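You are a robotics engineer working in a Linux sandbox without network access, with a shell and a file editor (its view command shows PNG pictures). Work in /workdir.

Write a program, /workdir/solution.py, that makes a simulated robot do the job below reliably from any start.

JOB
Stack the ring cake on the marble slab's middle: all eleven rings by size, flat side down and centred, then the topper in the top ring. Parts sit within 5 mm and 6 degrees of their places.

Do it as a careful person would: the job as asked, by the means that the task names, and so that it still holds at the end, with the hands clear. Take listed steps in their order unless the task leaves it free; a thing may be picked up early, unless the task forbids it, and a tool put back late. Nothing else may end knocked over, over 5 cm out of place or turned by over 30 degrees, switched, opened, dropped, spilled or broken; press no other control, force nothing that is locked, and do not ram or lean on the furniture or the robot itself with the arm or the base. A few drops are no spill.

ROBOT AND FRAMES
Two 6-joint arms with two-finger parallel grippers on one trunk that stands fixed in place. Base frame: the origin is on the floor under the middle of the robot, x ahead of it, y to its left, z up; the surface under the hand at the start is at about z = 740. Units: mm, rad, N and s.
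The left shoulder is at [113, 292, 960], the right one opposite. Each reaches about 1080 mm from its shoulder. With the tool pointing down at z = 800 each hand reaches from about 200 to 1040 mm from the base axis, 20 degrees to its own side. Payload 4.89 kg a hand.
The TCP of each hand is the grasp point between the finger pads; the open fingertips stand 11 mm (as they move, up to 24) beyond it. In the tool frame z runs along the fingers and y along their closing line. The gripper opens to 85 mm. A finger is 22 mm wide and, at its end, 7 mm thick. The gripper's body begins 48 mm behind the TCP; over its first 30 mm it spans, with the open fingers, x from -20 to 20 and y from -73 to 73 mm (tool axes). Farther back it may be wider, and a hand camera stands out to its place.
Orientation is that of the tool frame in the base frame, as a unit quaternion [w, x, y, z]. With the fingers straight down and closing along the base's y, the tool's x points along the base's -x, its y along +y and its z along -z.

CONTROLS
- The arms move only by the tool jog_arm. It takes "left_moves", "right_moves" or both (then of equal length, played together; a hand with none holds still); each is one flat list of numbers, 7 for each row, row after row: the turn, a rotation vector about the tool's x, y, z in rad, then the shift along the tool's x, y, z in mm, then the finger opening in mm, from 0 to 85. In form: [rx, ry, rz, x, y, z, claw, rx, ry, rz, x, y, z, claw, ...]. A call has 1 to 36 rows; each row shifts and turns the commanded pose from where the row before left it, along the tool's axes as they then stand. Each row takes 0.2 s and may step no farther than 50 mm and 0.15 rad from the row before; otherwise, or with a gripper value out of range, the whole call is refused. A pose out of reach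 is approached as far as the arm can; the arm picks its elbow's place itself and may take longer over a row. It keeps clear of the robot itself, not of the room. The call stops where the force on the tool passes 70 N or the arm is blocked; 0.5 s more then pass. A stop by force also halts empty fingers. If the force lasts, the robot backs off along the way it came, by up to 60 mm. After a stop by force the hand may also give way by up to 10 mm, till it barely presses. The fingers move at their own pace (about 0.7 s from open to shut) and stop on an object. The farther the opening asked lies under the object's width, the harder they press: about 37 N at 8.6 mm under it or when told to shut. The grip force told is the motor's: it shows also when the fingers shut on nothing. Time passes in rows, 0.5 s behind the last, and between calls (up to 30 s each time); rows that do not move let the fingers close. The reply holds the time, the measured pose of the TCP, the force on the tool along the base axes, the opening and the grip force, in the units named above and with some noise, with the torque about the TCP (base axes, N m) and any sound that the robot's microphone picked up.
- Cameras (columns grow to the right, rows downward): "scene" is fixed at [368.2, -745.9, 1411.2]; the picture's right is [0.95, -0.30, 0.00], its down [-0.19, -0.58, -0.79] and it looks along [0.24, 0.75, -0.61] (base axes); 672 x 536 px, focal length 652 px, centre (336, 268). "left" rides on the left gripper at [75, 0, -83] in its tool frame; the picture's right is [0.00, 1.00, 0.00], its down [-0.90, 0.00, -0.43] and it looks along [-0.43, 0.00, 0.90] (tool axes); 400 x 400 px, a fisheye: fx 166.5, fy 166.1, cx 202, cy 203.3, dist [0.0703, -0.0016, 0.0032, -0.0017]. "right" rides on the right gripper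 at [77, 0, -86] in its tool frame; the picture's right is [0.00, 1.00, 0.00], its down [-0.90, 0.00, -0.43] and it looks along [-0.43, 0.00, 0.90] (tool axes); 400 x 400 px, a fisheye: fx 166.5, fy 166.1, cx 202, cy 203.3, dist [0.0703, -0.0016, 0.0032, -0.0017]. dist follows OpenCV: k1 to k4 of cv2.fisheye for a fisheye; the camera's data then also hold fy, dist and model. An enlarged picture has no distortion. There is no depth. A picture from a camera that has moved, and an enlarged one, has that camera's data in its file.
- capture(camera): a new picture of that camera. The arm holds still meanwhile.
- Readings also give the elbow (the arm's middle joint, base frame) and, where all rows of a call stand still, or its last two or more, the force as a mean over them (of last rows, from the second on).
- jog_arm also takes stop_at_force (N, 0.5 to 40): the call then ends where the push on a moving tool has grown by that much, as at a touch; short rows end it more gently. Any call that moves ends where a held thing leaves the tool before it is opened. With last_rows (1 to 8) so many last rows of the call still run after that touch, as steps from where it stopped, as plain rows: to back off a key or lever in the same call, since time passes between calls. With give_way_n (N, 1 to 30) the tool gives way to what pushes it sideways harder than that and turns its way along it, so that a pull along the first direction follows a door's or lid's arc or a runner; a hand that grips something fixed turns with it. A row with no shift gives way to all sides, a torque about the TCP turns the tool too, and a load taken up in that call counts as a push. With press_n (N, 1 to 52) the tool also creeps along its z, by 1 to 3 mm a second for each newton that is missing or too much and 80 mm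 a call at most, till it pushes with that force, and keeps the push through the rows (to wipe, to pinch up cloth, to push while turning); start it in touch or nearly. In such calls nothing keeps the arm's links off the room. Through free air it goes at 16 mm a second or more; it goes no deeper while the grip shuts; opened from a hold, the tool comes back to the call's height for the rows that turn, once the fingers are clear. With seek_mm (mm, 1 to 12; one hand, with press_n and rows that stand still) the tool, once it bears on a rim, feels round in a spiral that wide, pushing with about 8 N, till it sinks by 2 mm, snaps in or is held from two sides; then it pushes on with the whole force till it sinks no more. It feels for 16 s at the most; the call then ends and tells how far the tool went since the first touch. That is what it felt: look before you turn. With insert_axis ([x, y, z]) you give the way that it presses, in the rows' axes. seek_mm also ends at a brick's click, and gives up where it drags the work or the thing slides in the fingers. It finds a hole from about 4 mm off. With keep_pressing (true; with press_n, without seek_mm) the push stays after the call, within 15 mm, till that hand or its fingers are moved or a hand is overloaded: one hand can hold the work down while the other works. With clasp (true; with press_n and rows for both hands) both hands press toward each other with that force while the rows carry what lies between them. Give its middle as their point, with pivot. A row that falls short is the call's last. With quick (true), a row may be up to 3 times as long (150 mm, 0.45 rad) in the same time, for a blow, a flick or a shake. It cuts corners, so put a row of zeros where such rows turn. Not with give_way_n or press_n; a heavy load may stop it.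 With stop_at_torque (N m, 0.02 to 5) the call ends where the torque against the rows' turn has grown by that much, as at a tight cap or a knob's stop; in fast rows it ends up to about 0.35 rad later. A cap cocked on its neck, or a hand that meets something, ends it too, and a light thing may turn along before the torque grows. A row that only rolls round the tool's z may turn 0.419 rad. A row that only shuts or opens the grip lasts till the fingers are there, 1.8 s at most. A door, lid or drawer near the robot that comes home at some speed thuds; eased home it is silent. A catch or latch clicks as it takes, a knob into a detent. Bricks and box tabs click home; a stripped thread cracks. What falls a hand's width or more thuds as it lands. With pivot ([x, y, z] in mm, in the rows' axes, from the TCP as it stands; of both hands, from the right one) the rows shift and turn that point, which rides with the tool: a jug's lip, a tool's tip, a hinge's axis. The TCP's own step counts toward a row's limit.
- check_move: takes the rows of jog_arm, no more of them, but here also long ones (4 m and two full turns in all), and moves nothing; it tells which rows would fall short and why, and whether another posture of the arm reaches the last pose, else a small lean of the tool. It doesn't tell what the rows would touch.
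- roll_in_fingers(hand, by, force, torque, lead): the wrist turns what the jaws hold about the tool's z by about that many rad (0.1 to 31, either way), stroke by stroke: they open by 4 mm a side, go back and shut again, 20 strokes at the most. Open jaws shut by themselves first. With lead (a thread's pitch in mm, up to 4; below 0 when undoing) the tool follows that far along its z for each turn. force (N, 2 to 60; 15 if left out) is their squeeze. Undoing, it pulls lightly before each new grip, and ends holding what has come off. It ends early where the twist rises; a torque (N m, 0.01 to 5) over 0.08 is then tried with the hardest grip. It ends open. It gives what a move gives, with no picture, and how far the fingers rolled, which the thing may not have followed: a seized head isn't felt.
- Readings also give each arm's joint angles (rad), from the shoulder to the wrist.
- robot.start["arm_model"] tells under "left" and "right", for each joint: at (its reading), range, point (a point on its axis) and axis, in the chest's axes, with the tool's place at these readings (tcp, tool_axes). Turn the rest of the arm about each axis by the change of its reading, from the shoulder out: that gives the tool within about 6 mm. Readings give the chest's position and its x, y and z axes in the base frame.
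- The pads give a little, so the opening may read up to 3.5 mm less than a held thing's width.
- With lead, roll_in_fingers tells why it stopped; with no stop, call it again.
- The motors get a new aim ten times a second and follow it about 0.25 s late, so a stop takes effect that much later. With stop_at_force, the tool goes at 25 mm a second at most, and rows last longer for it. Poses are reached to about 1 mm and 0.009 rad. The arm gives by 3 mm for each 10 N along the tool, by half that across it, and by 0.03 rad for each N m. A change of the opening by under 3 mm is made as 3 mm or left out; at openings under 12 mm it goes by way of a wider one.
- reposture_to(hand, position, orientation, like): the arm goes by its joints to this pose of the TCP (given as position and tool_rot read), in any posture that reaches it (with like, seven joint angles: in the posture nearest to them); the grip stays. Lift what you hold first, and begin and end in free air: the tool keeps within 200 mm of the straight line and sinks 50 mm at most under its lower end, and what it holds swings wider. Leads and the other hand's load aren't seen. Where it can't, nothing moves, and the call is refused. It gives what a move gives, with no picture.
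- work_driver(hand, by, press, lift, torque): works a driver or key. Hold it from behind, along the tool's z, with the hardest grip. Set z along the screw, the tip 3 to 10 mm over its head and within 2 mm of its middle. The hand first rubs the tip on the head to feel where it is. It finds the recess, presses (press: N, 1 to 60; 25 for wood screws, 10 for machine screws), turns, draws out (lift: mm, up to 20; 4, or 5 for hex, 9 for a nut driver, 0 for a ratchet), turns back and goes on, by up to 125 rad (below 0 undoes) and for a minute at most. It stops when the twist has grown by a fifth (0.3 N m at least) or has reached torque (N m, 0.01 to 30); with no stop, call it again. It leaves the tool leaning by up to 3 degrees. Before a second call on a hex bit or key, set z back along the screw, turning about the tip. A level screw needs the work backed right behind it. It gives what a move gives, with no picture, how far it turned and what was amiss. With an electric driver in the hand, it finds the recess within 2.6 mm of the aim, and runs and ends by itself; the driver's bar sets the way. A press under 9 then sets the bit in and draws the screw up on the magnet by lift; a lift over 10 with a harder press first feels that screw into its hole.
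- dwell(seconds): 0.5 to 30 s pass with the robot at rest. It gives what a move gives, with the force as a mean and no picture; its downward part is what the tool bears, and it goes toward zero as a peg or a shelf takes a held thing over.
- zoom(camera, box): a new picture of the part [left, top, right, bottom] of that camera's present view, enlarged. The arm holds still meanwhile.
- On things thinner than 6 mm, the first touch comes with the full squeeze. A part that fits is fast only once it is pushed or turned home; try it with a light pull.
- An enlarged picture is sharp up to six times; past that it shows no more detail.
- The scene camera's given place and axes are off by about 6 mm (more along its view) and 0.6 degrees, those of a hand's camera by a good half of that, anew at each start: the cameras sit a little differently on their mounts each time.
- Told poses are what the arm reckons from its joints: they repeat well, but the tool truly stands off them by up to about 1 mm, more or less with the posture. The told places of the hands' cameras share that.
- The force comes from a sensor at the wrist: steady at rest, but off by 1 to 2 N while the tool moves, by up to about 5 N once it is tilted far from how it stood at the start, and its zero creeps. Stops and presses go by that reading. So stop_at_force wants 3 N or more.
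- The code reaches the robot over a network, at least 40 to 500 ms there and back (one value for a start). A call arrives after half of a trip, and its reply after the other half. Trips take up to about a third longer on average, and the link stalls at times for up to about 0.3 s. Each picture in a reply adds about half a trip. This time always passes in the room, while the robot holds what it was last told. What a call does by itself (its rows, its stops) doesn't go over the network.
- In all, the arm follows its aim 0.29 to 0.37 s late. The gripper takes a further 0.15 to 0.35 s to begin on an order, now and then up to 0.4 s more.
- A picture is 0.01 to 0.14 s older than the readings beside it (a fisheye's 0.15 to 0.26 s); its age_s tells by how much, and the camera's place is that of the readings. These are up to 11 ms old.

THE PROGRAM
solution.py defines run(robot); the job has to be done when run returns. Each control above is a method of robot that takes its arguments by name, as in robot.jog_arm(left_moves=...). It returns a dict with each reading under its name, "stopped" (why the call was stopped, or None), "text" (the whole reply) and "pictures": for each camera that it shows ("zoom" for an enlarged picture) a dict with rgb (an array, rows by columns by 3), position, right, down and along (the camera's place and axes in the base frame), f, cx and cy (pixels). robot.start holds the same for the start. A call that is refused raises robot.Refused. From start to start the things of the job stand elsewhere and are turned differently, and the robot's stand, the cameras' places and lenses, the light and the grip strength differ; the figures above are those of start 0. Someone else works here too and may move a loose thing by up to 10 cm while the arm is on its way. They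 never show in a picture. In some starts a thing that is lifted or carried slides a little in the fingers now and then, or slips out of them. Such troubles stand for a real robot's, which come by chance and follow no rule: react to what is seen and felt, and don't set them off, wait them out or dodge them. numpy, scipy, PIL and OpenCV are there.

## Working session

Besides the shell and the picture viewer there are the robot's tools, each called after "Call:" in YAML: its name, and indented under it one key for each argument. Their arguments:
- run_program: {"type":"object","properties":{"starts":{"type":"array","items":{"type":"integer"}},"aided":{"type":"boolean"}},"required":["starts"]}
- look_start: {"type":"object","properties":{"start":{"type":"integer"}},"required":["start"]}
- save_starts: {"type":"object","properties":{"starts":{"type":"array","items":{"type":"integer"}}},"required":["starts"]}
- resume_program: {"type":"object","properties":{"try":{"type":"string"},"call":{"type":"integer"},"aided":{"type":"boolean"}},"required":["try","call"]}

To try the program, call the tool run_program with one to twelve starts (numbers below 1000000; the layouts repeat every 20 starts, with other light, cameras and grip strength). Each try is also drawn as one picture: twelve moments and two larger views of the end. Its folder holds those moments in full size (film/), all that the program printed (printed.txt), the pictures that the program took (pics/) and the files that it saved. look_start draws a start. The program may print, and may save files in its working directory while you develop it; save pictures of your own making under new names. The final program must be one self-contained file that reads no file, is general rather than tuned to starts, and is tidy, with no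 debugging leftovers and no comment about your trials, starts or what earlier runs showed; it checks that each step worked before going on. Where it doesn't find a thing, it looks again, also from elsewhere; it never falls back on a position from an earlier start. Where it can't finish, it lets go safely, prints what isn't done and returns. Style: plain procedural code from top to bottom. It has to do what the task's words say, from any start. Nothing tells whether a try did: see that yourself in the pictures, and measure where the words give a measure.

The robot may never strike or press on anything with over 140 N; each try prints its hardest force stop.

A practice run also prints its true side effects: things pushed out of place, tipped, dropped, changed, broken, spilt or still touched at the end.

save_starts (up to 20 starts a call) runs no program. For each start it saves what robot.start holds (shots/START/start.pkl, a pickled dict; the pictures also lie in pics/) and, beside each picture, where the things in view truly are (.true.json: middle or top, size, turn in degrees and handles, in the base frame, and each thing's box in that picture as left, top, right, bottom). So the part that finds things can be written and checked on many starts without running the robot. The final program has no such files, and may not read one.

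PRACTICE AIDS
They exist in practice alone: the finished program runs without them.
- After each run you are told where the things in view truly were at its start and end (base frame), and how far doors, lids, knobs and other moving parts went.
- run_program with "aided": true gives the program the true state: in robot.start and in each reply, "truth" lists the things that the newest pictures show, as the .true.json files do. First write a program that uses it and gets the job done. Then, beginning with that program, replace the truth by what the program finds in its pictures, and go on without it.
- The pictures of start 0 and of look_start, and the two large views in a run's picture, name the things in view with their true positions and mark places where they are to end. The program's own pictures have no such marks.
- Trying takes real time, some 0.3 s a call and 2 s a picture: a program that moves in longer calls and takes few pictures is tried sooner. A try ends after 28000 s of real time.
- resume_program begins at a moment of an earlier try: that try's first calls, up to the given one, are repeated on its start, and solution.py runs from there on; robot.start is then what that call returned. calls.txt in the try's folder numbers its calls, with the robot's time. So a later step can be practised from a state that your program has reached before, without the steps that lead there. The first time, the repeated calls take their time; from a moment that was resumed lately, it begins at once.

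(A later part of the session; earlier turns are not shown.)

Call:
run_program:
  starts: [103,111,124,125]
  aided: true

```text
start 103: the program ran to its end; ended at 193 s after 103 calls; force stops 0; side effects: cake ring0 broken; cake ring2 broken; cake ring1 broken; picture: runs/085_start103/film.png
truly, at the start (base frame, mm): marble cake slab middle [622.0, 24.0, 749.0], turned -86.0 degrees; cake ring middle [736.0, 392.0, 752.0], turned 93.0 degrees; cake ring middle [750.0, -330.0, 752.0], turned 129.0 degrees; cake ring middle [619.0, 255.0, 752.0], turned 173.0 degrees; cake ring middle [624.0, -187.0, 752.0], turned -151.0 degrees; cake ring middle [770.0, -181.0, 752.0], turned -111.0 degrees; cake ring middle [768.0, 243.0, 752.0], turned -67.0 degrees; cake ring middle [614.0, -361.0, 752.0], turned -31.0 degrees; cake ring middle [588.0, 414.0, 752.0], turned 13.0 degrees; cake ring middle [736.0, 392.0, 752.0], turned 53.0 degrees; cake ring middle [750.0, -330.0, 752.0], turned 89.0 degrees; cake ring middle [619.0, 255.0, 752.0], turned 133.0 degrees; chocolate topper middle [566.0, -275.0, 765.0], turned 89.0 degrees; black baking sheet middle [692.0, -263.0, 744.0], turned -91.0 degrees; grey baking sheet middle [681.0, 329.0, 744.0], turned -87.0 degrees; ring cake leaflet middle [967.0, -6.0, 873.0], turned -89.0 degrees
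truly, at the end (base frame, mm): marble cake slab middle [622.0, 24.0, 749.0], turned -86.0 degrees; cake ring middle [734.0, 390.0, 748.0], turned 93.0 degrees; cake ring middle [745.0, -334.0, 751.0], turned 129.0 degrees; cake ring middle [617.0, 255.0, 743.0], turned 173.0 degrees; cake ring middle [624.0, -187.0, 752.0], turned -151.0 degrees; cake ring middle [770.0, -181.0, 752.0], turned -111.0 degrees; cake ring middle [768.0, 243.0, 752.0], turned -67.0 degrees; cake ring middle [614.0, -361.0, 752.0], turned -31.0 degrees; cake ring middle [588.0, 414.0, 752.0], turned 13.0 degrees; cake ring middle [729.0, 383.0, 752.0], turned 52.0 degrees; cake ring middle [736.0, -343.0, 752.0], turned 87.0 degrees; cake ring middle [615.0, 252.0, 752.0], turned 132.0 degrees; chocolate topper middle [566.0, -275.0, 765.0], turned 89.0 degrees; grey baking sheet middle [681.0, 329.0, 744.0], turned -87.0 degrees; black baking sheet middle [692.0, -263.0, 744.0], turned -91.0 degrees; yellow prep bowl middle [596.0, -713.0, 764.0], turned 90.0 degrees
30.3 32.0 
 150: w0 12.8 -0.7:21.6/0.1/11 NOT wider -0.1
 140: w0 12.8 -0.5:13.6/2.2/2 NOT wider 3.9
 130: w0 12.8 -0.1:14.8/7.6/16 NOT wider 2.2
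The cake is stacked.

start 111: the program ran to its end; ended at 192 s after 97 calls; force stops 0; side effects: cake ring2 broken; cake ring1 broken; picture: runs/085_start111/film.png
truly, at the start (base frame, mm): marble cake slab middle [607.0, -71.0, 749.0], turned -176.0 degrees; cake ring middle [796.0, 275.0, 752.0], turned 90.0 degrees; cake ring middle [797.0, -414.0, 752.0], turned 131.0 degrees; cake ring middle [672.0, 145.0, 752.0], turned 170.0 degrees; cake ring middle [665.0, -276.0, 752.0], turned -149.0 degrees; cake ring middle [811.0, -264.0, 752.0], turned -109.0 degrees; cake ring middle [820.0, 125.0, 752.0], turned -70.0 degrees; cake ring middle [663.0, -450.0, 752.0], turned -29.0 degrees; cake ring middle [650.0, 305.0, 752.0], turned 10.0 degrees; cake ring middle [796.0, 275.0, 752.0], turned 50.0 degrees; cake ring middle [797.0, -414.0, 752.0], turned 91.0 degrees; cake ring middle [672.0, 145.0, 752.0], turned 130.0 degrees; chocolate topper middle [611.0, -367.0, 765.0], turned 91.0 degrees; grey baking sheet middle [738.0, 215.0, 744.0], turned -90.0 degrees; black baking sheet middle [736.0, -349.0, 744.0], turned -89.0 degrees
truly, at the end (base frame, mm): marble cake slab middle [607.0, -71.0, 749.0], turned -176.0 degrees; cake ring middle [793.0, 277.0, 752.0], turned 90.0 degrees; cake ring middle [795.0, -415.0, 747.0], turned 130.0 degrees; cake ring middle [670.0, 145.0, 752.0], turned 172.0 degrees; cake ring middle [665.0, -276.0, 752.0], turned -149.0 degrees; cake ring middle [811.0, -264.0, 752.0], turned -109.0 degrees; cake ring middle [820.0, 125.0, 752.0], turned -70.0 degrees; cake ring middle [663.0, -451.0, 752.0], turned -29.0 degrees; cake ring middle [650.0, 305.0, 752.0], turned 10.0 degrees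; cake ring middle [794.0, 275.0, 752.0], turned 50.0 degrees; cake ring middle [786.0, -415.0, 752.0], turned 90.0 degrees; cake ring middle [666.0, 136.0, 752.0], turned 130.0 degrees; chocolate topper middle [612.0, -367.0, 765.0], turned 91.0 degrees; black baking sheet middle [736.0, -349.0, 744.0], turned -89.0 degrees; grey baking sheet middle [738.0, 215.0, 744.0], turned -90.0 degrees
27.4 18.9 
 150: w0 13.3 -0.4:15.8/15.0/-0 NOT wider -1.1
 140: w0 13.0 -0.8:14.0/8.2/15 NOT wider 3.0
 130: w0 13.0 -0.5:14.0/16.2/15 NOT wider 3.9
The cake is stacked.

start 124: the program ran to its end; ended at 213 s after 109 calls; force stops 0; side effects: cake ring0 broken; cake ring2 broken; cake ring1 broken; picture: runs/085_start124/film.png
truly, at the start (base frame, mm): marble cake slab middle [549.0, 81.0, 749.0], turned -100.0 degrees; cake ring middle [700.0, 439.0, 752.0], turned 90.0 degrees; cake ring middle [698.0, -271.0, 752.0], turned 130.0 degrees; cake ring middle [576.0, 309.0, 752.0], turned 170.0 degrees; cake ring middle [568.0, -131.0, 752.0], turned -150.0 degrees; cake ring middle [714.0, -121.0, 752.0], turned -110.0 degrees; cake ring middle [723.0, 289.0, 752.0], turned -70.0 degrees; cake ring middle [563.0, -305.0, 752.0], turned -30.0 degrees; cake ring middle [552.0, 495.0, 752.0], turned -11.0 degrees; cake ring middle [700.0, 439.0, 752.0], turned 50.0 degrees; cake ring middle [698.0, -271.0, 752.0], turned 90.0 degrees; cake ring middle [576.0, 309.0, 752.0], turned 130.0 degrees; chocolate topper middle [513.0, -221.0, 765.0], turned 90.0 degrees; grey baking sheet middle [642.0, 379.0, 744.0], turned -90.0 degrees; black baking sheet middle [638.0, -205.0, 744.0], turned -90.0 degrees
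truly, at the end (base frame, mm): marble cake slab middle [549.0, 81.0, 749.0], turned -100.0 degrees; cake ring middle [701.0, 433.0, 754.0], turned 91.0 degrees; cake ring middle [705.0, -266.0, 758.0], turned 130.0 degrees; cake ring middle [574.0, 309.0, 752.0], turned 170.0 degrees; cake ring middle [568.0, -131.0, 752.0], turned -150.0 degrees; cake ring middle [714.0, -121.0, 752.0], turned -110.0 degrees; cake ring middle [724.0, 289.0, 752.0], turned -70.0 degrees; cake ring middle [563.0, -305.0, 752.0], turned -30.0 degrees; cake ring middle [553.0, 495.0, 752.0], turned -11.0 degrees; cake ring middle [707.0, 425.0, 752.0], turned 50.0 degrees; cake ring middle [721.0, -249.0, 752.0], turned 90.0 degrees; cake ring middle [574.0, 306.0, 752.0], turned 129.0 degrees; chocolate topper middle [513.0, -221.0, 765.0], turned 90.0 degrees; grey baking sheet middle [642.0, 379.0, 744.0], turned -90.0 degrees; black baking sheet middle [638.0, -205.0, 744.0], turned -90.0 degrees; yellow prep bowl middle [546.0, -663.0, 764.0], turned 90.0 degrees
30.7 31.9 
 150: w0 13.2 -0.5:12.4/14.0/18 NOT wider 4.2
 140: w0 12.7 -0.6:14.0/6.9/17 NOT wider 10.8
 130: w0 13.2 0.0:14.3/8.6/0 held w13.2/4.5 tilt 1 wider -3.5
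The cake is stacked.

start 125: the program ran to its end; ended at 213 s after 116 calls; force stops 0; side effects: none; picture: runs/085_start125/film.png
truly, at the start (base frame, mm): marble cake slab middle [592.0, -10.0, 749.0], turned -90.0 degrees; cake ring middle [746.0, 325.0, 752.0], turned 90.0 degrees; cake ring middle [743.0, -375.0, 752.0], turned 128.0 degrees; cake ring middle [622.0, 195.0, 752.0], turned 170.0 degrees; cake ring middle [619.0, -230.0, 752.0], turned -152.0 degrees; cake ring middle [765.0, -226.0, 752.0], turned -112.0 degrees; cake ring middle [770.0, 175.0, 752.0], turned -70.0 degrees; cake ring middle [607.0, -404.0, 752.0], turned -32.0 degrees; cake ring middle [600.0, 355.0, 752.0], turned 10.0 degrees; cake ring middle [746.0, 325.0, 752.0], turned 50.0 degrees; cake ring middle [743.0, -375.0, 752.0], turned 88.0 degrees; cake ring middle [622.0, 195.0, 752.0], turned 130.0 degrees; chocolate topper middle [560.0, -318.0, 765.0], turned 88.0 degrees; grey baking sheet middle [688.0, 265.0, 744.0], turned -90.0 degrees; black baking sheet middle [686.0, -307.0, 744.0], turned -92.0 degrees
truly, at the end (base frame, mm): marble cake slab middle [592.0, -10.0, 749.0], turned -90.0 degrees; cake ring middle [746.0, 325.0, 752.0], turned 90.0 degrees; cake ring middle [744.0, -374.0, 752.0], turned 128.0 degrees; cake ring middle [621.0, 194.0, 752.0], turned 170.0 degrees; cake ring middle [619.0, -230.0, 752.0], turned -152.0 degrees; cake ring middle [765.0, -226.0, 752.0], turned -112.0 degrees; cake ring middle [770.0, 175.0, 752.0], turned -70.0 degrees; cake ring middle [607.0, -404.0, 752.0], turned -32.0 degrees; cake ring middle [600.0, 355.0, 752.0], turned 10.0 degrees; cake ring middle [746.0, 325.0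, 752.0], turned 50.0 degrees; cake ring middle [743.0, -375.0, 752.0], turned 88.0 degrees; cake ring middle [622.0, 195.0, 752.0], turned 130.0 degrees; chocolate topper middle [560.0, -318.0, 765.0], turned 88.0 degrees; black baking sheet middle [686.0, -307.0, 744.0], turned -92.0 degrees; grey baking sheet middle [688.0, 265.0, 744.0], turned -90.0 degrees
15.4 14.8 
 150: w0 13.1 0.3:14.8/5.1/5 NOT wider 0.1
 140: w0 13.1 0.5:14.4/4.5/4 NOT wider 0.2
 130: w0 13.1 0.3:14.4/4.7/5 held w14.4/4.1 tilt 2 wider -0.1
The cake is stacked.
```

```bash
cd /workdir && for s in 103 111 124 125; do echo == $s; grep -h "wedge\|hold\|droop\|lifted" runs/085_start$s/log.txt | cut -c1-260; done
```

```text
== 103
  wedge 12.80 ['9.6:13.2/0.3/1', '8.5:13.6/2.2/6', '7.5:14.0/3.4/10', '5.5:14.4/7.5/12', '2.6:14.8/10.3/18', '-0.7:21.6/0.1/11']
  lifted stopped in row 6 (left hand): the held thing left the tool; the commanded pose is now the measured one w20.4 F1.3
  wedge 12.80 ['9.6:13.2/0.7/2', '8.5:13.6/2.1/6', '6.8:14.0/3.5/10', '5.4:13.2/11.6/12', '-0.5:13.6/2.2/2']
  lifted None w22.8 F0.0
  wedge 12.80 ['9.0:13.2/0.3/1', '8.2:13.6/1.4/6', '7.0:14.0/3.2/10', '4.8:14.4/7.2/12', '4.1:14.0/5.4/13', '-0.1:14.8/7.6/16']
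  lifted stopped in row 8 (left hand): the held thing left the tool; the commanded pose is now the measured one w22.8 F0.2
== 111
  wedge 13.30 ['9.4:13.3/0.7/1', '8.1:14.0/2.3/6', '7.1:14.0/5.6/9', '-0.4:15.8/15.0/-0']
  lifted stopped in row 4 (left hand): the held thing left the tool; the commanded pose is now the measured one w14.0 F4.7
  wedge 13.00 ['9.3:13.0/0.4/2', '8.6:13.7/1.5/6', '7.2:14.0/3.1/10', '5.4:14.8/6.9/13', '-0.8:14.0/8.2/15']
  lifted stopped in row 8 (right hand): the held thing left the tool; the commanded pose is now the measured one w18.7 F1.7
  wedge 13.00 ['9.4:13.0/0.0/2', '8.5:13.7/1.8/6', '7.1:14.0/3.2/10', '5.3:14.0/8.6/11', '-0.5:14.0/16.2/15']
  lifted stopped in row 5 (left hand): the held thing left the tool; the commanded pose is now the measured one w13.3 F0.2
== 124
  wedge 13.20 ['9.3:13.2/0.1/0', '8.3:14.0/2.3/5', '6.3:14.0/7.1/8', '5.7:14.9/9.0/12', '3.3:15.1/10.9/21', '-0.5:12.4/14.0/18']
  lifted stopped in row 8 (left hand): the held thing left the tool; the commanded pose is now the measured one w13.5 F0.2
  wedge 12.70 ['9.2:12.7/0.5/2', '8.3:13.2/2.3/5', '7.2:13.5/3.6/9', '5.9:14.9/5.6/13', '2.8:15.1/9.7/19', '-0.6:14.0/6.9/17']
  lifted stopped in row 5 (right hand): the held thing left the tool; the commanded pose is now the measured one w10.8 F40.3
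  wedge 13.20 ['9.8:13.2/0.5/1', '8.0:14.0/1.8/5', '6.7:13.5/5.6/11', '0.0:14.3/8.6/0']
  lifted None w13.2 F4.3
  droop [('0.02 -0.03 1.4 0.79 -0.5', '0.57'), ('0.09 -0.08 0.5 0.85 -0.4', '0.60')]
  hold [(13.2, 4.3), (13.2, 4.3), (13.2, 4.5), (13.2, 4.7), (13.2, 4.4), (13.2, 4.5)]
== 125
  wedge 13.10 ['9.6:13.1/0.0/1', '7.7:14.0/1.8/5', '6.3:14.8/2.3/8', '1.7:15.1/4.5/5', '0.3:14.8/5.1/5']
  lifted None w14.8 F4.4
  droop [('-0.27 0.05 1.9 0.80 -0.7', '0.55'), ('-0.27 0.05 1.8 0.80 -0.7', '0.55')]
  wedge 13.10 ['8.9:13.1/0.4/1', '7.8:14.0/1.3/4', '6.2:14.8/2.5/7', '1.8:14.8/5.0/5', '1.0:14.8/4.8/5', '0.5:14.4/4.5/4']
  lifted None w14.8 F4.5
  droop [('-0.21 0.06 1.5 0.73 -0.4', '0.52'), ('-0.20 0.07 2.1 0.72 -0.1', '0.58')]
  wedge 13.10 ['8.9:13.7/0.4/1', '7.3:14.0/3.5/5', '6.7:14.0/3.2/8', '4.7:14.8/4.8/10', '1.6:14.8/4.4/5', '0.3:14.4/4.7/5']
  lifted None w14.4 F3.9
  droop [('0.05 -0.01 0.9 0.86 -0.7', '0.67'), ('0.05 -0.01 0.8 0.86 -0.7', '0.67')]
  hold [(14.4, 3.7), (14.4, 4.5), (14.4, 4.3), (14.4, 4.2), (14.4, 4.1), (14.4, 4.1)]
```

```bash
cd /workdir && grep -il "chord" *.py src*/*.py; for i in 3 4 5 6 7 8 9 10 11 12 13 14 15 16; do echo "--- probe$i: $(wc -l < probe$i.py)"; head -c 700 probe$i.py; done | head -220
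```

```text
--- probe3: 29
def trial(robot, hand, d, closed, lift, ph, n):
    snap(robot, hand)
    t = TRUTH[d]; foot = np.array([*t['centre'][:2], 744.])
    if t['tilt'] > 1: return
    us = [np.array([np.cos(a), np.sin(a), 0]) for a in np.radians(t['yaw'] + ph + 22.5 * np.arange(16))]
    us = [u for u in us if clear(d, u) > 17]
    if not us: return
    u = us[(3 * n) % len(us)]
    offset, opening, _ = grip_for(d)
    axes = axes_along(u); spot = foot + offset * u
    move(robot, hand, [leg(aims[hand][0] + 30 * UP), leg(spot + (30 + tip_reach(opening)) * UP, axes, opening), leg(spot + (5 + tip_reach(opening)) * UP, step=10)])
    floor = touch_down(robot, hand, 12)
    p = np.array([*spot[:2], floor + 1.0 + tip--- probe4: 27
def trial(robot, hand, d, closed, then, ph, n):
    snap(robot, hand)
    t = TRUTH[d]; foot = np.array([*t['centre'][:2], 744.])
    if t['tilt'] > 1: return
    us = [np.array([np.cos(a), np.sin(a), 0]) for a in np.radians(t['yaw'] + ph + 22.5 * np.arange(16))]
    us = [u for u in us if clear(d, u) > 17]
    if not us: return
    u = us[(3 * n) % len(us)]
    offset, opening, _ = grip_for(d)
    axes = axes_along(u); spot = foot + offset * u
    move(robot, hand, [leg(aims[hand][0] + 30 * UP), leg(spot + (30 + tip_reach(opening)) * UP, axes, opening), leg(spot + (5 + tip_reach(opening)) * UP, step=10)])
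    floor = touch_down(robot, hand, 12)
    p = np.array([*spot[:2], floor + 1.0 + tip--- probe5: 50
def strain(view, size, guess):
    def shape(v):
        lines = [(h, r + s * v[5], s) for h, r, s in outlines(size)]
        return np.array([v[0], v[1], 744]), np.array([[v[2] + v[3], v[4], 0], [v[4], v[2] - v[3], 0], [0, 0, 1]]), lines, None
    v, sh = fit([view], 'warm', shape, [*guess[:2], 1, 0, 0, 0], [30, 30, .2, .2, .2, 2], (9, 6, 3, 2), 0.03)
    return 200 * v[3:5]
rng = np.random.default_rng()
def closing(variant, p, opening, closed):
    if variant == 0: return [leg(p), leg(opening=opening - 6), leg(opening=closed), leg(p + 4 * UP), leg(p + 35 * UP, step=10)]
    if variant == 1: return [leg(p), leg(opening=opening - 6), leg(p + 0.2 * UP, opening=closed), leg(p + 0.5 * UP), leg(--- probe6: 53
def strain(view, size, guess):
    def shape(v):
        lines = [(h, r + s * v[5], s) for h, r, s in outlines(size)]
        return np.array([v[0], v[1], 744]), np.array([[v[2] + v[3], v[4], 0], [v[4], v[2] - v[3], 0], [0, 0, 1]]), lines, None
    v, sh = fit([view], 'warm', shape, [*guess[:2], 1, 0, 0, 0], [30, 30, .2, .2, .2, 2], (9, 6, 3, 2), 0.03)
    return 200 * v[3:5]
rng = np.random.default_rng()
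def trial(robot, hand, d, variant, s0, first):
    t = TRUTH[d]; foot = np.array([*t['centre'][:2], 744.])
    if t['tilt'] > 1: return None
    big = TRUTH[d + 80]['centre']
    if np.linalg.norm(np.subtract(big, t['centre'])[:2]) > 6: return None
    a = rng.uniform(0, np.pi) + np.pi * (h--- probe7: 28
rng = np.random.default_rng(); STRIPS = []
def trial(robot, hand, d, ratio, lift):
    snap(robot, hand); SHOTS.clear()
    t = TRUTH[d]; foot = np.array([*t['centre'][:2], 744.])
    a = rng.uniform(0, np.pi); u = np.array([np.cos(a), np.sin(a), 0])
    opening, closed = d + 12, ratio * d
    move(robot, hand, [leg(foot + (40 + tip_reach(opening)) * UP, axes_along(u), opening, 50), leg(), leg()])
    move(robot, hand, [leg(foot + (4 + tip_reach(opening)) * UP, step=12)])
    floor = touch_down(robot, hand, 10)
    p = np.array([*foot[:2], floor + 0.6 + tip_reach(closed)])
    move(robot, hand, [leg(p), leg(opening=opening - 6)])
    t0 = readings['clock']
    move(robot, hand, [leg(p + (6 i--- probe8: 34
rng = np.random.default_rng()
def watch(robot, hand, closed, n=5):
    t0 = readings['clock']
    move(robot, hand, [leg(opening=closed)])
    o = '%.1fs' % (readings['clock'] - t0)
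    for k in range(n):
        o += ' %+.1f/%.0f' % (readings[hand + '_gripper_width'] - closed, readings[hand + '_finger_force'])
        readings.update(robot.dwell(seconds=0.5))
    return o
def trials(robot, hand, d, cmds):
    snap(robot, hand); SHOTS.clear()
    t = TRUTH[d]; foot = np.array([*t['centre'][:2], 744.])
    opening = d + 12
    move(robot, hand, [leg(foot + (60 + tip_reach(opening)) * UP, pointing_down(), opening, 50), leg(), leg()])
    for k in range(3): move(robot, hand, [leg(opening=d + 6)--- probe9: 47
rng = np.random.default_rng()
def clear(d, u):
    c = np.array(TRUTH[d]['centre'][:2]); f = c + u[:2] * (d / 2 + 12)
    cl = min([np.linalg.norm(f - t['centre'][:2]) - t['size'][0] / 2 for k, t in TRUTH.items() if isinstance(k, int) and k != d and np.linalg.norm(c - t['centre'][:2]) > 20] + [40])
    for k in ('grey', 'black'):
        t = TRUTH[k]; y = np.radians(t['yaw']); q = f - t['centre'][:2]; q = np.array([q @ [np.cos(y), np.sin(y)], q @ [-np.sin(y), np.cos(y)]])
        m = np.min(np.array(t['size'][:2]) / 2 - np.abs(q))
        if m > -40: cl = min(cl, m - 4)
    return cl
def trial(robot, hand, d, variant):
    t = TRUTH[d]; foot = np.array([*t['centre'][:2], 744.])
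    if t['til--- probe10: 50
def strain(view, size, guess):
    def shape(v):
        lines = [(h, r + s * v[5], s) for h, r, s in outlines(size)]
        return np.array([v[0], v[1], 744]), np.array([[v[2] + v[3], v[4], 0], [v[4], v[2] - v[3], 0], [0, 0, 1]]), lines, None
    v, sh = fit([view], 'warm', shape, [*guess[:2], 1, 0, 0, 0], [30, 30, .2, .2, .2, 2], (9, 6, 3, 2), 0.03)
    return 200 * v[3:5]
rng = np.random.default_rng()
def trial(robot, hand, d, extra, s0):
    t = TRUTH[d]; foot = np.array([*t['centre'][:2], 744.])
    if t['tilt'] > 1: return None
    a = rng.uniform(0, np.pi); u = np.array([np.cos(a), np.sin(a), 0])
    ph = abs((np.degrees(a) - t['yaw'] + 11.25) % 22.5 - 11.25)
    g0 = 2 * (np.sqrt((d--- probe11: 50
def strain(view, size, guess):
    def shape(v):
        lines = [(h, r + s * v[5], s) for h, r, s in outlines(size)]
        return np.array([v[0], v[1], 744]), np.array([[v[2] + v[3], v[4], 0], [v[4], v[2] - v[3], 0], [0, 0, 1]]), lines, None
    v, sh = fit([view], 'warm', shape, [*guess[:2], 1, 0, 0, 0], [30, 30, .2, .2, .2, 2], (9, 6, 3, 2), 0.03)
    return 200 * v[3:5]
rng = np.random.default_rng()
def trial(robot, hand, d, extra, s0):
    t = TRUTH[d]; foot = np.array([*t['centre'][:2], 744.])
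    if t['tilt'] > 1: return None
    a = rng.uniform(0, np.pi); u = np.array([np.cos(a), np.sin(a), 0])
    ph = abs((np.degrees(a) - t['yaw'] + 11.25) % 22.5 - 11.25)
    g0 = 2 * (np.sqrt((d--- probe12: 47
def strain(view, size, guess):
    def shape(v):
        lines = [(h, r + s * v[5], s) for h, r, s in outlines(size)]
        return np.array([v[0], v[1], 744]), np.array([[v[2] + v[3], v[4], 0], [v[4], v[2] - v[3], 0], [0, 0, 1]]), lines, None
    v, sh = fit([view], 'warm', shape, [*guess[:2], 1, 0, 0, 0], [30, 30, .2, .2, .2, 2], (9, 6, 3, 2), 0.03)
    return 200 * v[3:5]
rng = np.random.default_rng()
def trial(robot, hand, d, ph, cmd, view, s0):
    t = TRUTH[d]; foot = np.array([*t['centre'][:2], 744.])
    if t['tilt'] > 1: return None
    grip = dict(grips_for(d)[-1], tight=cmd)
    u = free_direction(view, foot, LEVEL, grip, TRIED[d][-2:]); TRIED[d].append(u)
    a = np.degrees(np.a--- probe13: 60
def move2(robot, steps, **options):
    """steps: list of (dict hand->(position, axes, opening), step)"""
    rows = {h: [] for h in SIDE}; cur = dict(aims)
    for goals, step in steps:
        G = {}
        for h in SIDE:
            g = goals.get(h, (None, None, None)); G[h] = tuple(c if x is None else x for x, c in zip(g, cur[h]))
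        spins = {h: Rotation.from_matrix(cur[h][1].T @ G[h][1]).as_rotvec() for h in SIDE}
        n = int(np.ceil(max([1] + [np.linalg.norm(G[h][0] - cur[h][0]) / step - 1e-6 for h in SIDE] + [np.linalg.norm(spins[h]) / .14 for h in SIDE])))
        for h in SIDE:
            p, a, _ = cur[h]
            for _ in range(n):
                rows[h].append([floa--- probe14: 9
def run(robot):
    L = open('log.txt', 'w')
    def go(o, n=6):
        r = robot.jog_arm(left_moves=[0, 0, 0, 0, 0, 0, o] * n, right_moves=[0, 0, 0, 0, 0, 0, o] * n)
        return '%.1f/%.1f,%.1f/%.1f' % (r['left_gripper_width'], r['left_finger_force'], r['right_gripper_width'], r['right_finger_force'])
    o = [go(0), go(0), go(0)]
    for c in (12, 12.2, 12.4, 12.6, 13):
        go(20); o.append(' %s:%s' % (c, go(c)))
    print(*o, file=L); L.close()
--- probe15: 29
def build_cake(robot):
    for hand in ("right", "left"):
        calibrate(robot, hand)
        survey(robot, hand, slabs[hand][:2] + (40, SIDE[hand] * 290))
    for size in (150, 140):
        spot = None; first = None
        for cmd in (12.6, 12.0, 11.4, 10.8, 10.0):
            if spot is None: found = locate(robot, size, None)
            else:
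                view = look_at(robot, hand, spot, 216, 80); poses = sightings([view], size, False)
                found = (view, poses[0][0], LEVEL) if poses else None
                log('   after', TRUTH[size]['size'] if size in TRUTH else None)
                if min(TRUTH[size]['size'][:2]) < size * 0.965: break
            if not found: br--- probe16: 18
def build_cake(robot):
    hand = 'right'; size = 120; give = 3.0
    slabs[hand] = np.array([574.544, -65.615, 758.0]); stacked.update(dict.fromkeys((150, 140, 130), np.zeros(3)))
    aims[hand] = (*measured_pose(hand), 85.0)
    seat = seat_for(hand, size); foot = seat + [-3.6, 3.3, 0]
    def note(t):
        snap(robot, hand); log(t, readings['stopped'], readings[hand + '_ft_force'], wf(hand), aims[hand][0], [TRUTH[d]['centre'] for d in (120, 130, 140) if d in TRUTH])
    opening = grips_for(size)[-1]["clear"]; grip = grips_for(size)[-1]
    outward = (foot - seat) / np.linalg.norm(foot - seat)
    level = (4 + tip_reach(opening)) * UP
    start = foot + grip["offset"] * outward + level
```

```bash
cd /workdir && for r in runs/0[0-2]*; do echo "## $r: $(head -c 300 $r/printed.txt | tr '\n' '|')"; done | cut -c1-260 | head -50
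```

```text
## runs/002_start0: 1.91 times; it has an f, cx and cy of its own|{'position': array([ 368.2, -745.9, 1411.2]), 'right': array([ 0.9532, -0.3024,  0.    ]), 'down': array([-0.1851, -0.5835, -0.7907]), 'along': array([ 0.2391,  0.7537, -0.6122]), 'f': 1248.2, '
## runs/003_start0: right go [420 -60 850] err [ 0.  -0.7 -0.2] [ 0.    -0.002  0.   ] w 85.1 F 0.1 [0.7, 0.2, 0.5] [-0.02, 0.08, 0.03] t 1.9 None []|clock: 1.9|left_position: [618.8, 504.9, 1005.9]|left_tool_rot: [0.0, 0.0, 1.0, 0.0]|left_ft_force: [-0.1, 0.1
## runs/004_start0: right go [ 568. -183.  830.] err [-0.7  0.1 -0.3] [0. 0. 0.] w 34.4 F 0.1 [0.4, -0.1, 0.6] [0.03, 0.06, 0.01] t 2.1 None []|right go [ 568. -183.  770.] err [0.9 0.  0.6] [0. 0. 0.] w 34.4 F 0.0 [0.4, -0.2, 0.6] [0.04, 0.05, 0.03] t 3.3 Non
## runs/005_start0: ===== 150 67 30 15.5|left go [680. 499. 830.] err [ 0.1  0.3 -0.2] [-0.004  0.     0.   ] w 30.5 F 0.2 [-0.1, -0.1, 0.0] [-0.01, 0.0, -0.01] t 1.7 None []|left go [680.  499.  772.6] err [-0.7 -0.3  0.6] [ 0.006 -0.004  0.   ] w 30.5 F 0.2 
## runs/006_start0: ===== 150 67 30 13|left go [756 432 880] err [-0.2  0.8  0.3] [-0.002  0.     0.   ] w 30.5 F 0.1 [-0.1, -0.3, -0.5] [0.02, -0.02, -0.01] t 2.6 None []|left go [680. 499. 830.] err [-0.5  0.   0.2] [-0.002 -0.002  0.   ] w 30.5 F 0.2 [0.3, 
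## runs/007_start0: ===== 150 10 13.5|left go [680.  502.9 821.3] err [-0.2  0.1  0.4] [ 0.0023  0.0016 -0.0042] w 26.0 F 0.2 [-0.8, 0.1, -0.8] [-0.07, -0.09, 0.02] t 1.9 None []|left go [680.  502.9 775.3] err [ 0.5 -0.1 12.9] [-0.0037  0.0025  0.0058] w 26.0
## runs/008_start0: ===== right 110 14 0.7 0|right go [ 714.  -167.7  818.8] err [-0.2  0.2 -0. ] [0.    0.    0.002] w 28.3 F 0.1 [-0.1, 0.1, 0.6] [-0.02, -0.02, 0.04] t 2.3 None []|right go [ 714.  -167.7  772.8] err [-0.1  0.4  0.2] [ 0.    -0.002  0.   ] w
## runs/009_start0:   free 20 dt 1.5 w 19.9 F 0.0  ["right joints allow a turn about the tool's z of: [2.618, -3.491]"]|  free 20 dt 1.0 w 19.9 F 0.1  ["right joints allow a turn about the tool's z of: [2.618, -3.491]"]|  free 19 dt 1.0 w 19.9 F 0.0  ["right j
## runs/010_start0: |===== right 110 14 dwell 0.7   t1.2 w16.0 F5.2 |  t1.2 w15.7 F6.5 |  t1.1 w14.8 F4.0 |  t1.2 w23.5 F0.1 |  t1.1 w14.3 F2.5 |  t1.2 w14.3 F1.6 | |===== right 110 14 dwell 0.7   t1.4 w14.8 F2.1 |  t1.1 w14.3 F1.4 |  t1.2 w14.3 F1.5 |  t1.1 w
## runs/011_start1: |== right 140 12 dir 110 cl 30: touch 767.1 [0.1, -0.2, 1.1] w15.2 F13.9|w14.1 F9.5|w13.7 F7.1|w13.7 F7.4|w13.7 F7.4| LIFT w13.7 F7.2|w13.7 F6.7|w13.7 F6.8|w13.7 F6.7|w13.7 F6.6|w13.7 F6.7||       [([750.0, -321.0, 791.0], [140.0, 140.0, 16
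## runs/011_start2: |== right 140 12 dir 110 cl 30: touch 767.0 [-0.3, 0.2, 0.3] w15.2 F19.3|w13.9 F8.9|w13.9 F8.8|w13.9 F8.2|w13.9 F8.4| LIFT w13.9 F8.3|w13.9 F7.9|w13.9 F8.4|w13.6 F8.3|w13.9 F8.3|w13.9 F7.9||       [([748.0, -371.0, 792.0], [140.0, 140.0, 16
## runs/011_start3: |== right 140 12 dir 110 cl 32: touch 767.6 [0.6, 0.3, 0.1] w15.6 F9.8|w14.4 F5.9|w14.0 F5.2|w14.0 F4.5|w14.0 F5.4| LIFT w14.0 F5.2|w14.0 F5.2|w14.0 F5.0|w14.0 F5.7|w14.0 F5.1|w14.0 F4.5||       [([750.0, -329.0, 790.0], [140.0, 140.0, 16.0
## runs/011_start5: |== right 140 12 dir 110 cl 33: touch 767.5 [0.1, -0.1, 0.6] w15.6 F13.1|w14.0 F8.1|w13.5 F7.4|w13.5 F6.6|w13.5 F6.9| LIFT w13.5 F6.5|w13.5 F7.0|w13.5 F6.0|w13.5 F6.9|w13.5 F6.5|w13.5 F6.4||       [([743.0, -374.0, 791.0], [140.0, 140.0, 16
## runs/011_start6: |== right 140 12 dir 110 cl 30: touch 768.6 [0.0, 0.2, 1.0] w14.1 F13.5|w13.7 F9.5|w13.7 F8.1|w13.7 F8.0|w13.2 F8.5| LIFT w13.2 F7.5|w13.2 F7.3|w13.2 F8.1|w13.2 F7.7|w13.2 F8.0|w13.2 F8.0||       [([848.0, -371.0, 791.0], [140.0, 140.0, 16.
## runs/011_start7: |== right 140 12 dir 110 cl 30: touch 767.9 [0.5, 1.1, 1.0] w13.4 F9.8|w13.4 F8.6|w13.4 F8.7|w13.4 F7.9|w13.4 F8.3| LIFT w13.1 F8.1|w13.1 F8.0|w13.1 F7.4|w13.1 F8.1|w13.1 F7.5|w13.1 F8.0||       [([698.0, -420.0, 791.0], [140.0, 140.0, 16.0
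## runs/012_start1: {'stopped': None, 'text': 'every row is in reach', 'every row is in reach': '', 'truth': [{'name': 'marble cake slab', 'centre': [626.0, 20.0, 749.0], 'size': [180.0, 180.0, 18.0], 'yaw': -87.0, 'tilt': 0, 'foot_top_z': [740.0, 758.0]}, {'n
## runs/012_start2: {'stopped': None, 'text': 'every row is in reach', 'every row is in reach': '', 'truth': [{'name': 'marble cake slab', 'centre': [599.0, -29.0, 749.0], 'size': [180.0, 180.0, 18.0], 'yaw': -95.0, 'tilt': 0, 'foot_top_z': [740.0, 758.0]}, {'
## runs/012_start7: {'stopped': None, 'text': 'every row is in reach', 'every row is in reach': '', 'truth': [{'name': 'marble cake slab', 'centre': [546.0, -78.0, 749.0], 'size': [180.0, 180.0, 18.0], 'yaw': -83.0, 'tilt': 0, 'foot_top_z': [740.0, 758.0]}, {'
## runs/013_start1: |== left 150 12 dir 260: w14.1 F7.0|8.2 w14.1 F7.0 0.6|8.2 w14.1 F7.0 0.6|8.2 w14.1 F7.0 0.6|8.2 w14.1 F7.0 0.6|8.2 w14.1 F7.0 0.6|8.2 w14.1 F7.0 0.6|8.2 w14.1 F7.0 0.6|8.2 w14.1 F7.0 0.6|8.2 w14.1 F7.0 0.6|8.2 w14.1 F7.0 0.6|8.2 w14.1 F7.0
## runs/013_start2: |== left 150 12 dir 260: w13.6 F9.8|9.1 w13.6 F9.8 0.6|9.1 w13.6 F9.8 0.6|9.1 w13.6 F9.8 0.6|9.1 w13.6 F9.8 0.6|9.1 w13.6 F9.8 0.6|9.1 w13.6 F9.8 0.6|9.1 w13.6 F9.8 0.6|9.1 w13.6 F9.8 0.6|9.1 w13.6 F9.8 0.6|9.1 w13.6 F9.8 0.6|9.1 w13.6 F9.8
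## runs/013_start7: |== left 150 12 dir 260: w13.4 F7.2|8.2 w13.4 F7.2 0.2|8.2 w13.4 F7.2 0.2|8.2 w13.4 F7.2 0.2|8.2 w13.4 F7.2 0.2|8.2 w13.4 F7.2 0.2|8.2 w13.4 F7.2 0.2|8.2 w13.4 F7.2 0.2|8.2 w13.4 F7.2 0.2|8.2 w13.4 F7.2 0.2|8.2 w13.4 F7.2 0.2|8.2 w13.4 F7.2
## runs/014_start1: |== left 150 13 yaw 90.0|210 w15.2 F9.3|w14.1 F4.9|w14.1 F4.2|w13.7 F3.7|w22.9 F0.1||207 w15.2 F9.1|w14.1 F6.3|w14.1 F4.1|w20.0 F0.1|w14.8 F4.3||204 w14.8 F8.8|w14.1 F2.2|w14.1 F2.7|w14.1 F2.2|w14.1 F2.5||201 w15.2 F6.7|w14.4 F5.4|w14.1 F4.
## runs/014_start6: |== left 150 13 yaw 88.0|212 w14.1 F7.6|w13.7 F4.5|w13.2 F4.5|w13.2 F3.5|w13.2 F4.0||209 w15.1 F12.6|w14.1 F6.4|w19.1 F2.1|w14.5 F4.7|w14.1 F3.8||206 w14.7 F13.1|w14.1 F6.2|w22.9 F0.1|w14.1 F3.3|w13.7 F2.8||203 w14.5 F5.7|w13.7 F3.9|w13.7 F
## runs/015_start1: 
## runs/015_start2: 
## runs/015_start3: 
## runs/015_start7: 
## runs/016_start1: 
## runs/016_start3: 
## runs/017_start0: 
## runs/017_start10: 
## runs/017_start12: 
## runs/017_start19: 
## runs/017_start4: 
## runs/017_start8: 
## runs/018_start1: 
## runs/019_start1: 
## runs/019_start2: 
## runs/019_start3: 
## runs/019_start5: 
## runs/020_start6: 
## runs/021_start7: 
## runs/022_start1: 
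## runs/023_start1: 
## runs/023_start3: 
## runs/023_start9: 
## runs/024_start2: 
## runs/024_start3: 
## runs/025_start11: 
## runs/025_start2: 
```

```bash
cd /workdir && cat probe13.py; ls -la --time-style=full-iso probe13.py probe12.py probe14.py; for r in runs/0[2-4]*; do [ -f $r/log.txt ] && echo "$r $(stat -c %y $r/log.txt | cut -c6-16) $(head -c 100 $r/log.txt | tr '\n' '|')"; done | cut -c1-170 | awk -F_ '!s[$1]++'
```

```text
def move2(robot, steps, **options):
    """steps: list of (dict hand->(position, axes, opening), step)"""
    rows = {h: [] for h in SIDE}; cur = dict(aims)
    for goals, step in steps:
        G = {}
        for h in SIDE:
            g = goals.get(h, (None, None, None)); G[h] = tuple(c if x is None else x for x, c in zip(g, cur[h]))
        spins = {h: Rotation.from_matrix(cur[h][1].T @ G[h][1]).as_rotvec() for h in SIDE}
        n = int(np.ceil(max([1] + [np.linalg.norm(G[h][0] - cur[h][0]) / step - 1e-6 for h in SIDE] + [np.linalg.norm(spins[h]) / .14 for h in SIDE])))
        for h in SIDE:
            p, a, _ = cur[h]
            for _ in range(n):
                rows[h].append([float(v) for v in (*(spins[h] / n), *(a.T @ (G[h][0] - p) / n), G[h][2])]); a = a @ turn(spins[h] / n)
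            cur[h] = G[h]
    for f in range(0, len(rows['left']), 36):
        readings.update(robot.jog_arm(**{h + '_moves': sum(rows[h][f:f + 36], []) for h in SIDE}, **options))
        if readings['stopped']:
            for h in SIDE: aims[h] = (*measured_pose(h), cur[h][2])
            return readings['stopped']
    aims.update(cur)
def shift(v, step): return ({h: (CUR[h] + v, None, None) for h in SIDE}, step)
CUR = {}
def trial(robot, d):
    t = TRUTH[d]; C = np.array([*t['centre'][:2], 744.]); near = 'left' if C[1] > 0 else 'right'; far = 'right' if near == 'left' else 'left'
    u = C - (60, 420 * SIDE[far], 744); log(d, 'distance', np.linalg.norm(u)); u /= np.linalg.norm(u)
    inward = {far: u, near: -u}; tilt = {far: np.radians(25), near: np.radians(8)}; OP = 30; pose = {}
    for h in SIDE:
        ax = turn(tilt[h] * np.cross(-UP, inward[h])) @ pointing_down(np.arctan2(u[1], u[0]))
        side = ax[:, 0] * np.sign(ax[:, 0] @ inward[h])
        corner = C - inward[h] * (np.sqrt(d * d / 4 - 15 ** 2) + 6) + 22 * np.sin(tilt[h]) * UP
        pose[h] = (corner - 11 * side - tip_reach(OP) * ax[:, 2], ax)
    log('up', move2(robot, [({h: (np.array([*aims[h][0][:2], 900]), None, None) for h in SIDE}, 40), ({h: (pose[h][0] + 130 * UP, pose[h][1], OP) for h in SIDE}, 40), ({h: (pose[h][0] + 22 * UP, None, None) for h in SIDE}, 25), ({}, 1), ({}, 1)]),
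        [measured_pose(h)[0] - aims[h][0] for h in SIDE], [readings[h + '_joint angles'] for h in SIDE])
    for h in SIDE: snap(robot, h, tag='hover')
    for h in SIDE:
        st = move(robot, h, [leg(pose[h][0] - 5 * UP, step=2), leg()], stop_at_force=4)
        log(h, 'floor', st is not None, aims[h][0] - pose[h][0]); move(robot, h, [leg(aims[h][0] + 0.7 * UP), leg(), leg()])
    def forces():
        readings.update(robot.dwell(seconds=0.6)); return {h: np.array(readings[h + '_ft_force']) for h in SIDE}
    f0 = forces(); base = {h: aims[h][0] for h in SIDE}
    def rd():
        f = forces(); return ' '.join('%s in %.1f z %.1f w%.1f/%.1f' % (h[0], -(f[h] - f0[h]) @ inward[h], (f[h] - f0[h])[2], readings[h + '_gripper_width'], readings[h + '_finger_force']) for h in SIDE), max(-(f[h] - f0[h]) @ inward[h] for h in SIDE)
    for k in (4, 5, 6, 6.5, 7, 7.5, 8, 8.5, 9, 10, 11, 12, 14, 16):
        st = move2(robot, [({h: (base[h] + k * inward[h], None, None) for h in SIDE}, 2), ({}, 1)])
        o, F = rd(); log('  k', k, st, o)
        if F > 3.2: break
    snap(robot, near, tag='clasp'); CUR.update({h: aims[h][0] for h in SIDE})
    for name, steps in (('lift', [shift(4 * UP, 4), shift(35 * UP, 10)]), ('about', [shift(35 * UP + (-60, -60 * SIDE[near], 0), 20), shift(35 * UP, 20)]), ('high', [shift(90 * UP, 20), shift(35 * UP, 20)])):
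        st = move2(robot, steps + [({}, 1)] * 2); snap(robot, near, tag=name); t = TRUTH[d]
        log(' ', name, st, rd()[0], np.array(t['centre']) - C - 43 * UP, t['tilt'], t['size'])
    move2(robot, [shift(7 * UP, 10), shift(1 * UP, 2), ({}, 1), ({h: (base[h] + UP, None, None) for h in SIDE}, 3), ({h: (base[h] + 100 * UP, None, None) for h in SIDE}, 20)])
    snap(robot, near); log('  after', np.array(TRUTH[d]['centre']) - C)
    move2(robot, [({h: (np.array([500, 300 * SIDE[h], 950.]), pointing_down(), None) for h in SIDE}, 40)])
def run(robot):
    learn(robot.start); robot = Spy(robot); readings.update(robot.start)
    for hand in SIDE:
        aims[hand] = (*measured_pose(hand), 85.0); mounts[hand] = np.zeros(6)
    for hand in SIDE: look_down(robot, hand, (600, SIDE[hand] * 290), 1080)
    for d in (130, 150, 140): trial(robot, d)
    pickle.dump(SHOTS, open('shots.pkl', 'wb'))
-rw-r--r-- 1 agent agent 2791 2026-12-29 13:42:45.170862392 +0000 probe12.py
-rw-r--r-- 1 agent agent 4441 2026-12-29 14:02:21.138112495 +0000 probe13.py
-rw-r--r-- 1 agent agent  460 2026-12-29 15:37:52.303922485 +0000 probe14.py
runs/020_start6 12-29 08:56 140 cmd 13.0 gap 4.0 floor 744.8: w14.7 F13.2|w14.1 F6.6|w14.1 F6.2|w14.1 F7.2|w14.1 F7.6|w14.1 F7.3
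runs/021_start7 12-29 09:26 120 cmd 13.0 ph 0 AIR: w14.1 F4.3|w14.4 F4.7|w14.4 F4.9|w14.4 F5.3|w14.4 F4.8|w14.4 F5.2 tilt 0 dz 2
runs/022_start1 12-29 09:52 140 cmd 13.0>14.2 ph 6: w14.8 F2.4|w14.8 F2.2|w15.5 F2.8|w15.2 F2.6|w15.2 F1.8|w14.8 F1.5|w14.8 F1.6
runs/023_start1 12-29 10:24 140 V0 cmd 12.0 ph 6: w13.7 F8.4|w13.3 F6.2 tilt 3 dz 31 moved 0 dent 0.1 z 752.00|140 V1 cmd 12.0 p
runs/024_start2 12-29 10:42   find_slab 0.86 593.60 -28.20|right calib [-2.3  0.1  2. ] [-6.8  1.3  0.7] share 1.00 err [-1.2 -0
runs/025_start11 12-29 11:01 60 O0.77 cmd 46.2 ph 1 fl 743.2: w48.4 F7.1|w48.4 F7.8 tilt 0 dz 33 moved 1 dent 1.0 cum 1.0|60 S0.7
runs/026_start2 12-29 11:03 None ['stopped', 'text', 'every row is in reach', 'truth', 'pictures']|None |None |
runs/027_start2 12-29 11:16 60 cmd 50.4 lift 0: 1.40 w52.1 F4.8 | 6.10 w52.1 F4.2 z 752.0|60 cmd 50.4 lift 1: 2.10 w52.1 F5.7 | 
runs/028_start2 12-29 11:31 60 air 1.4s +0.1/0 +0.1/0 +0.1/0|60 air 1.5s +0.1/0 +0.1/0 +0.1/0|60 air 1.6s +0.1/0 +0.1/0 +0.1/0|6
runs/029_start2 12-29 12:07 140 20>12 ph 10 1.8s +1.3/8 +0.7/4 +1.3/3 +1.3/4|140 20>12 ph 8 2.6s +1.3/7 +1.3/5 -0.5/34 -0.5/0|14
runs/030_start2 12-29 12:32 120 g0 71.2 cmd -2 ph 0 fl 743.5 1.5s: -2.4/0 -2.4/0 up -2.1/0 -2.1/0 tilt 0 dz 0 LOST moved 1 dent 
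runs/031_start2 12-29 12:48 120 cmd +2 ph 5 fl 743.5: w+2.0/0 tilt 0 [ 0  0 35] LOST moved 0 dent 0.0|120 cmd +5 ph 11 fl 743.6:
runs/032_start2 12-29 13:15 120 cmd +4 ph 0 fl 743.5: w+4.1/0 tilt 0 [-1  0 35] LOST moved 1 dent 0.1|120 cmd +8 ph 11 fl 743.6:
runs/033_start2 12-29 13:23   find_slab 0.86 593.60 -28.20|right calib [-2.2 -0.1  1.9] [-7.8  0.8  0.4] share 1.00 err [-1.1 -0
runs/034_start2 12-29 13:57   find_slab 0.87 593.80 -28.40|right calib [-2.8 -0.8  1.7] [-10.8   2.8   1.4] share 1.00 err [-1.1
runs/035_start2 12-29 14:10 130 distance 825.92|up None [array([-0.3,  0. , -0. ]), array([-0. , -0.5,  0.4])] [[0.019, 0.632, 0
runs/036_start2 12-29 14:31   find_slab 0.87 593.50 -28.20|right calib [-2.1 -0.   2. ] [-7.3  0.5  0.3] share 1.00 err [-1.2 -1
runs/037_start2 12-29 15:06   find_slab 0.87 593.70 -27.80|right calib [-3.2  0.2  2.1] [-6.8  4.5  2.3] share 1.00 err [-1.1 -0
runs/038_start6 12-29 15:33   find_slab 0.75 755.50 -26.50|right calib [ 2.  -6.2  3.1] [-2.1  2.5  1.2] share 1.00 err [ 0.4 -0
runs/039_start2 12-29 15:38 0.0/18.6,0.0/27.4 0.0/17.5,0.0/27.7 0.0/18.3,0.0/28.0  12:12.1/0.1,12.1/0.0  12.2:12.1/0.1,12.1/0.1 
runs/040_start13 12-29 15:46   find_slab 0.82 603.70 -3.60|right calib [-1.5 -1.3  3.3] [-8.4 -3.8 -1.6] share 1.00 err [ 0.6 -1.
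runs/041_start14 12-29 15:54   find_slab 0.89 575.00 -67.80|right calib [ 0.1 -0.7 -0.2] [-1.3  3.9  1.9] share 1.00 err [-0.2 -0
runs/042_start13 12-29 16:13   find_slab 0.82 603.80 -3.60|right calib [-1.6 -1.4  3.3] [-8.8 -3.2 -1.4] share 1.00 err [ 0.6 -1.
runs/043_start14 12-29 16:38   find_slab 0.89 575.00 -67.80|right calib [ 0.1 -0.6 -0.2] [-1.3  3.9  2. ] share 1.00 err [-0.2 -0
runs/044_start14 12-29 16:58 above None [-0.7, 0.4, 0.6] w26.9 F0.0 [533.1 -27.6 853.5] [[571.0, -62.0, 814.0], [573.0, -62.0, 79
runs/047_start100 12-29 17:15   find_slab 0.88 559.60 64.10|right calib [-2.  -2.2 -4.4] [6.2 0.9 0.5] share 1.00 err [0.4 1. ]|  
runs/048_start110 12-29 17:45   find_slab 0.81 728.50 68.40|  MOVE FAILED in look_at the pose was not reached [794.9  78.8 974.6] 
```

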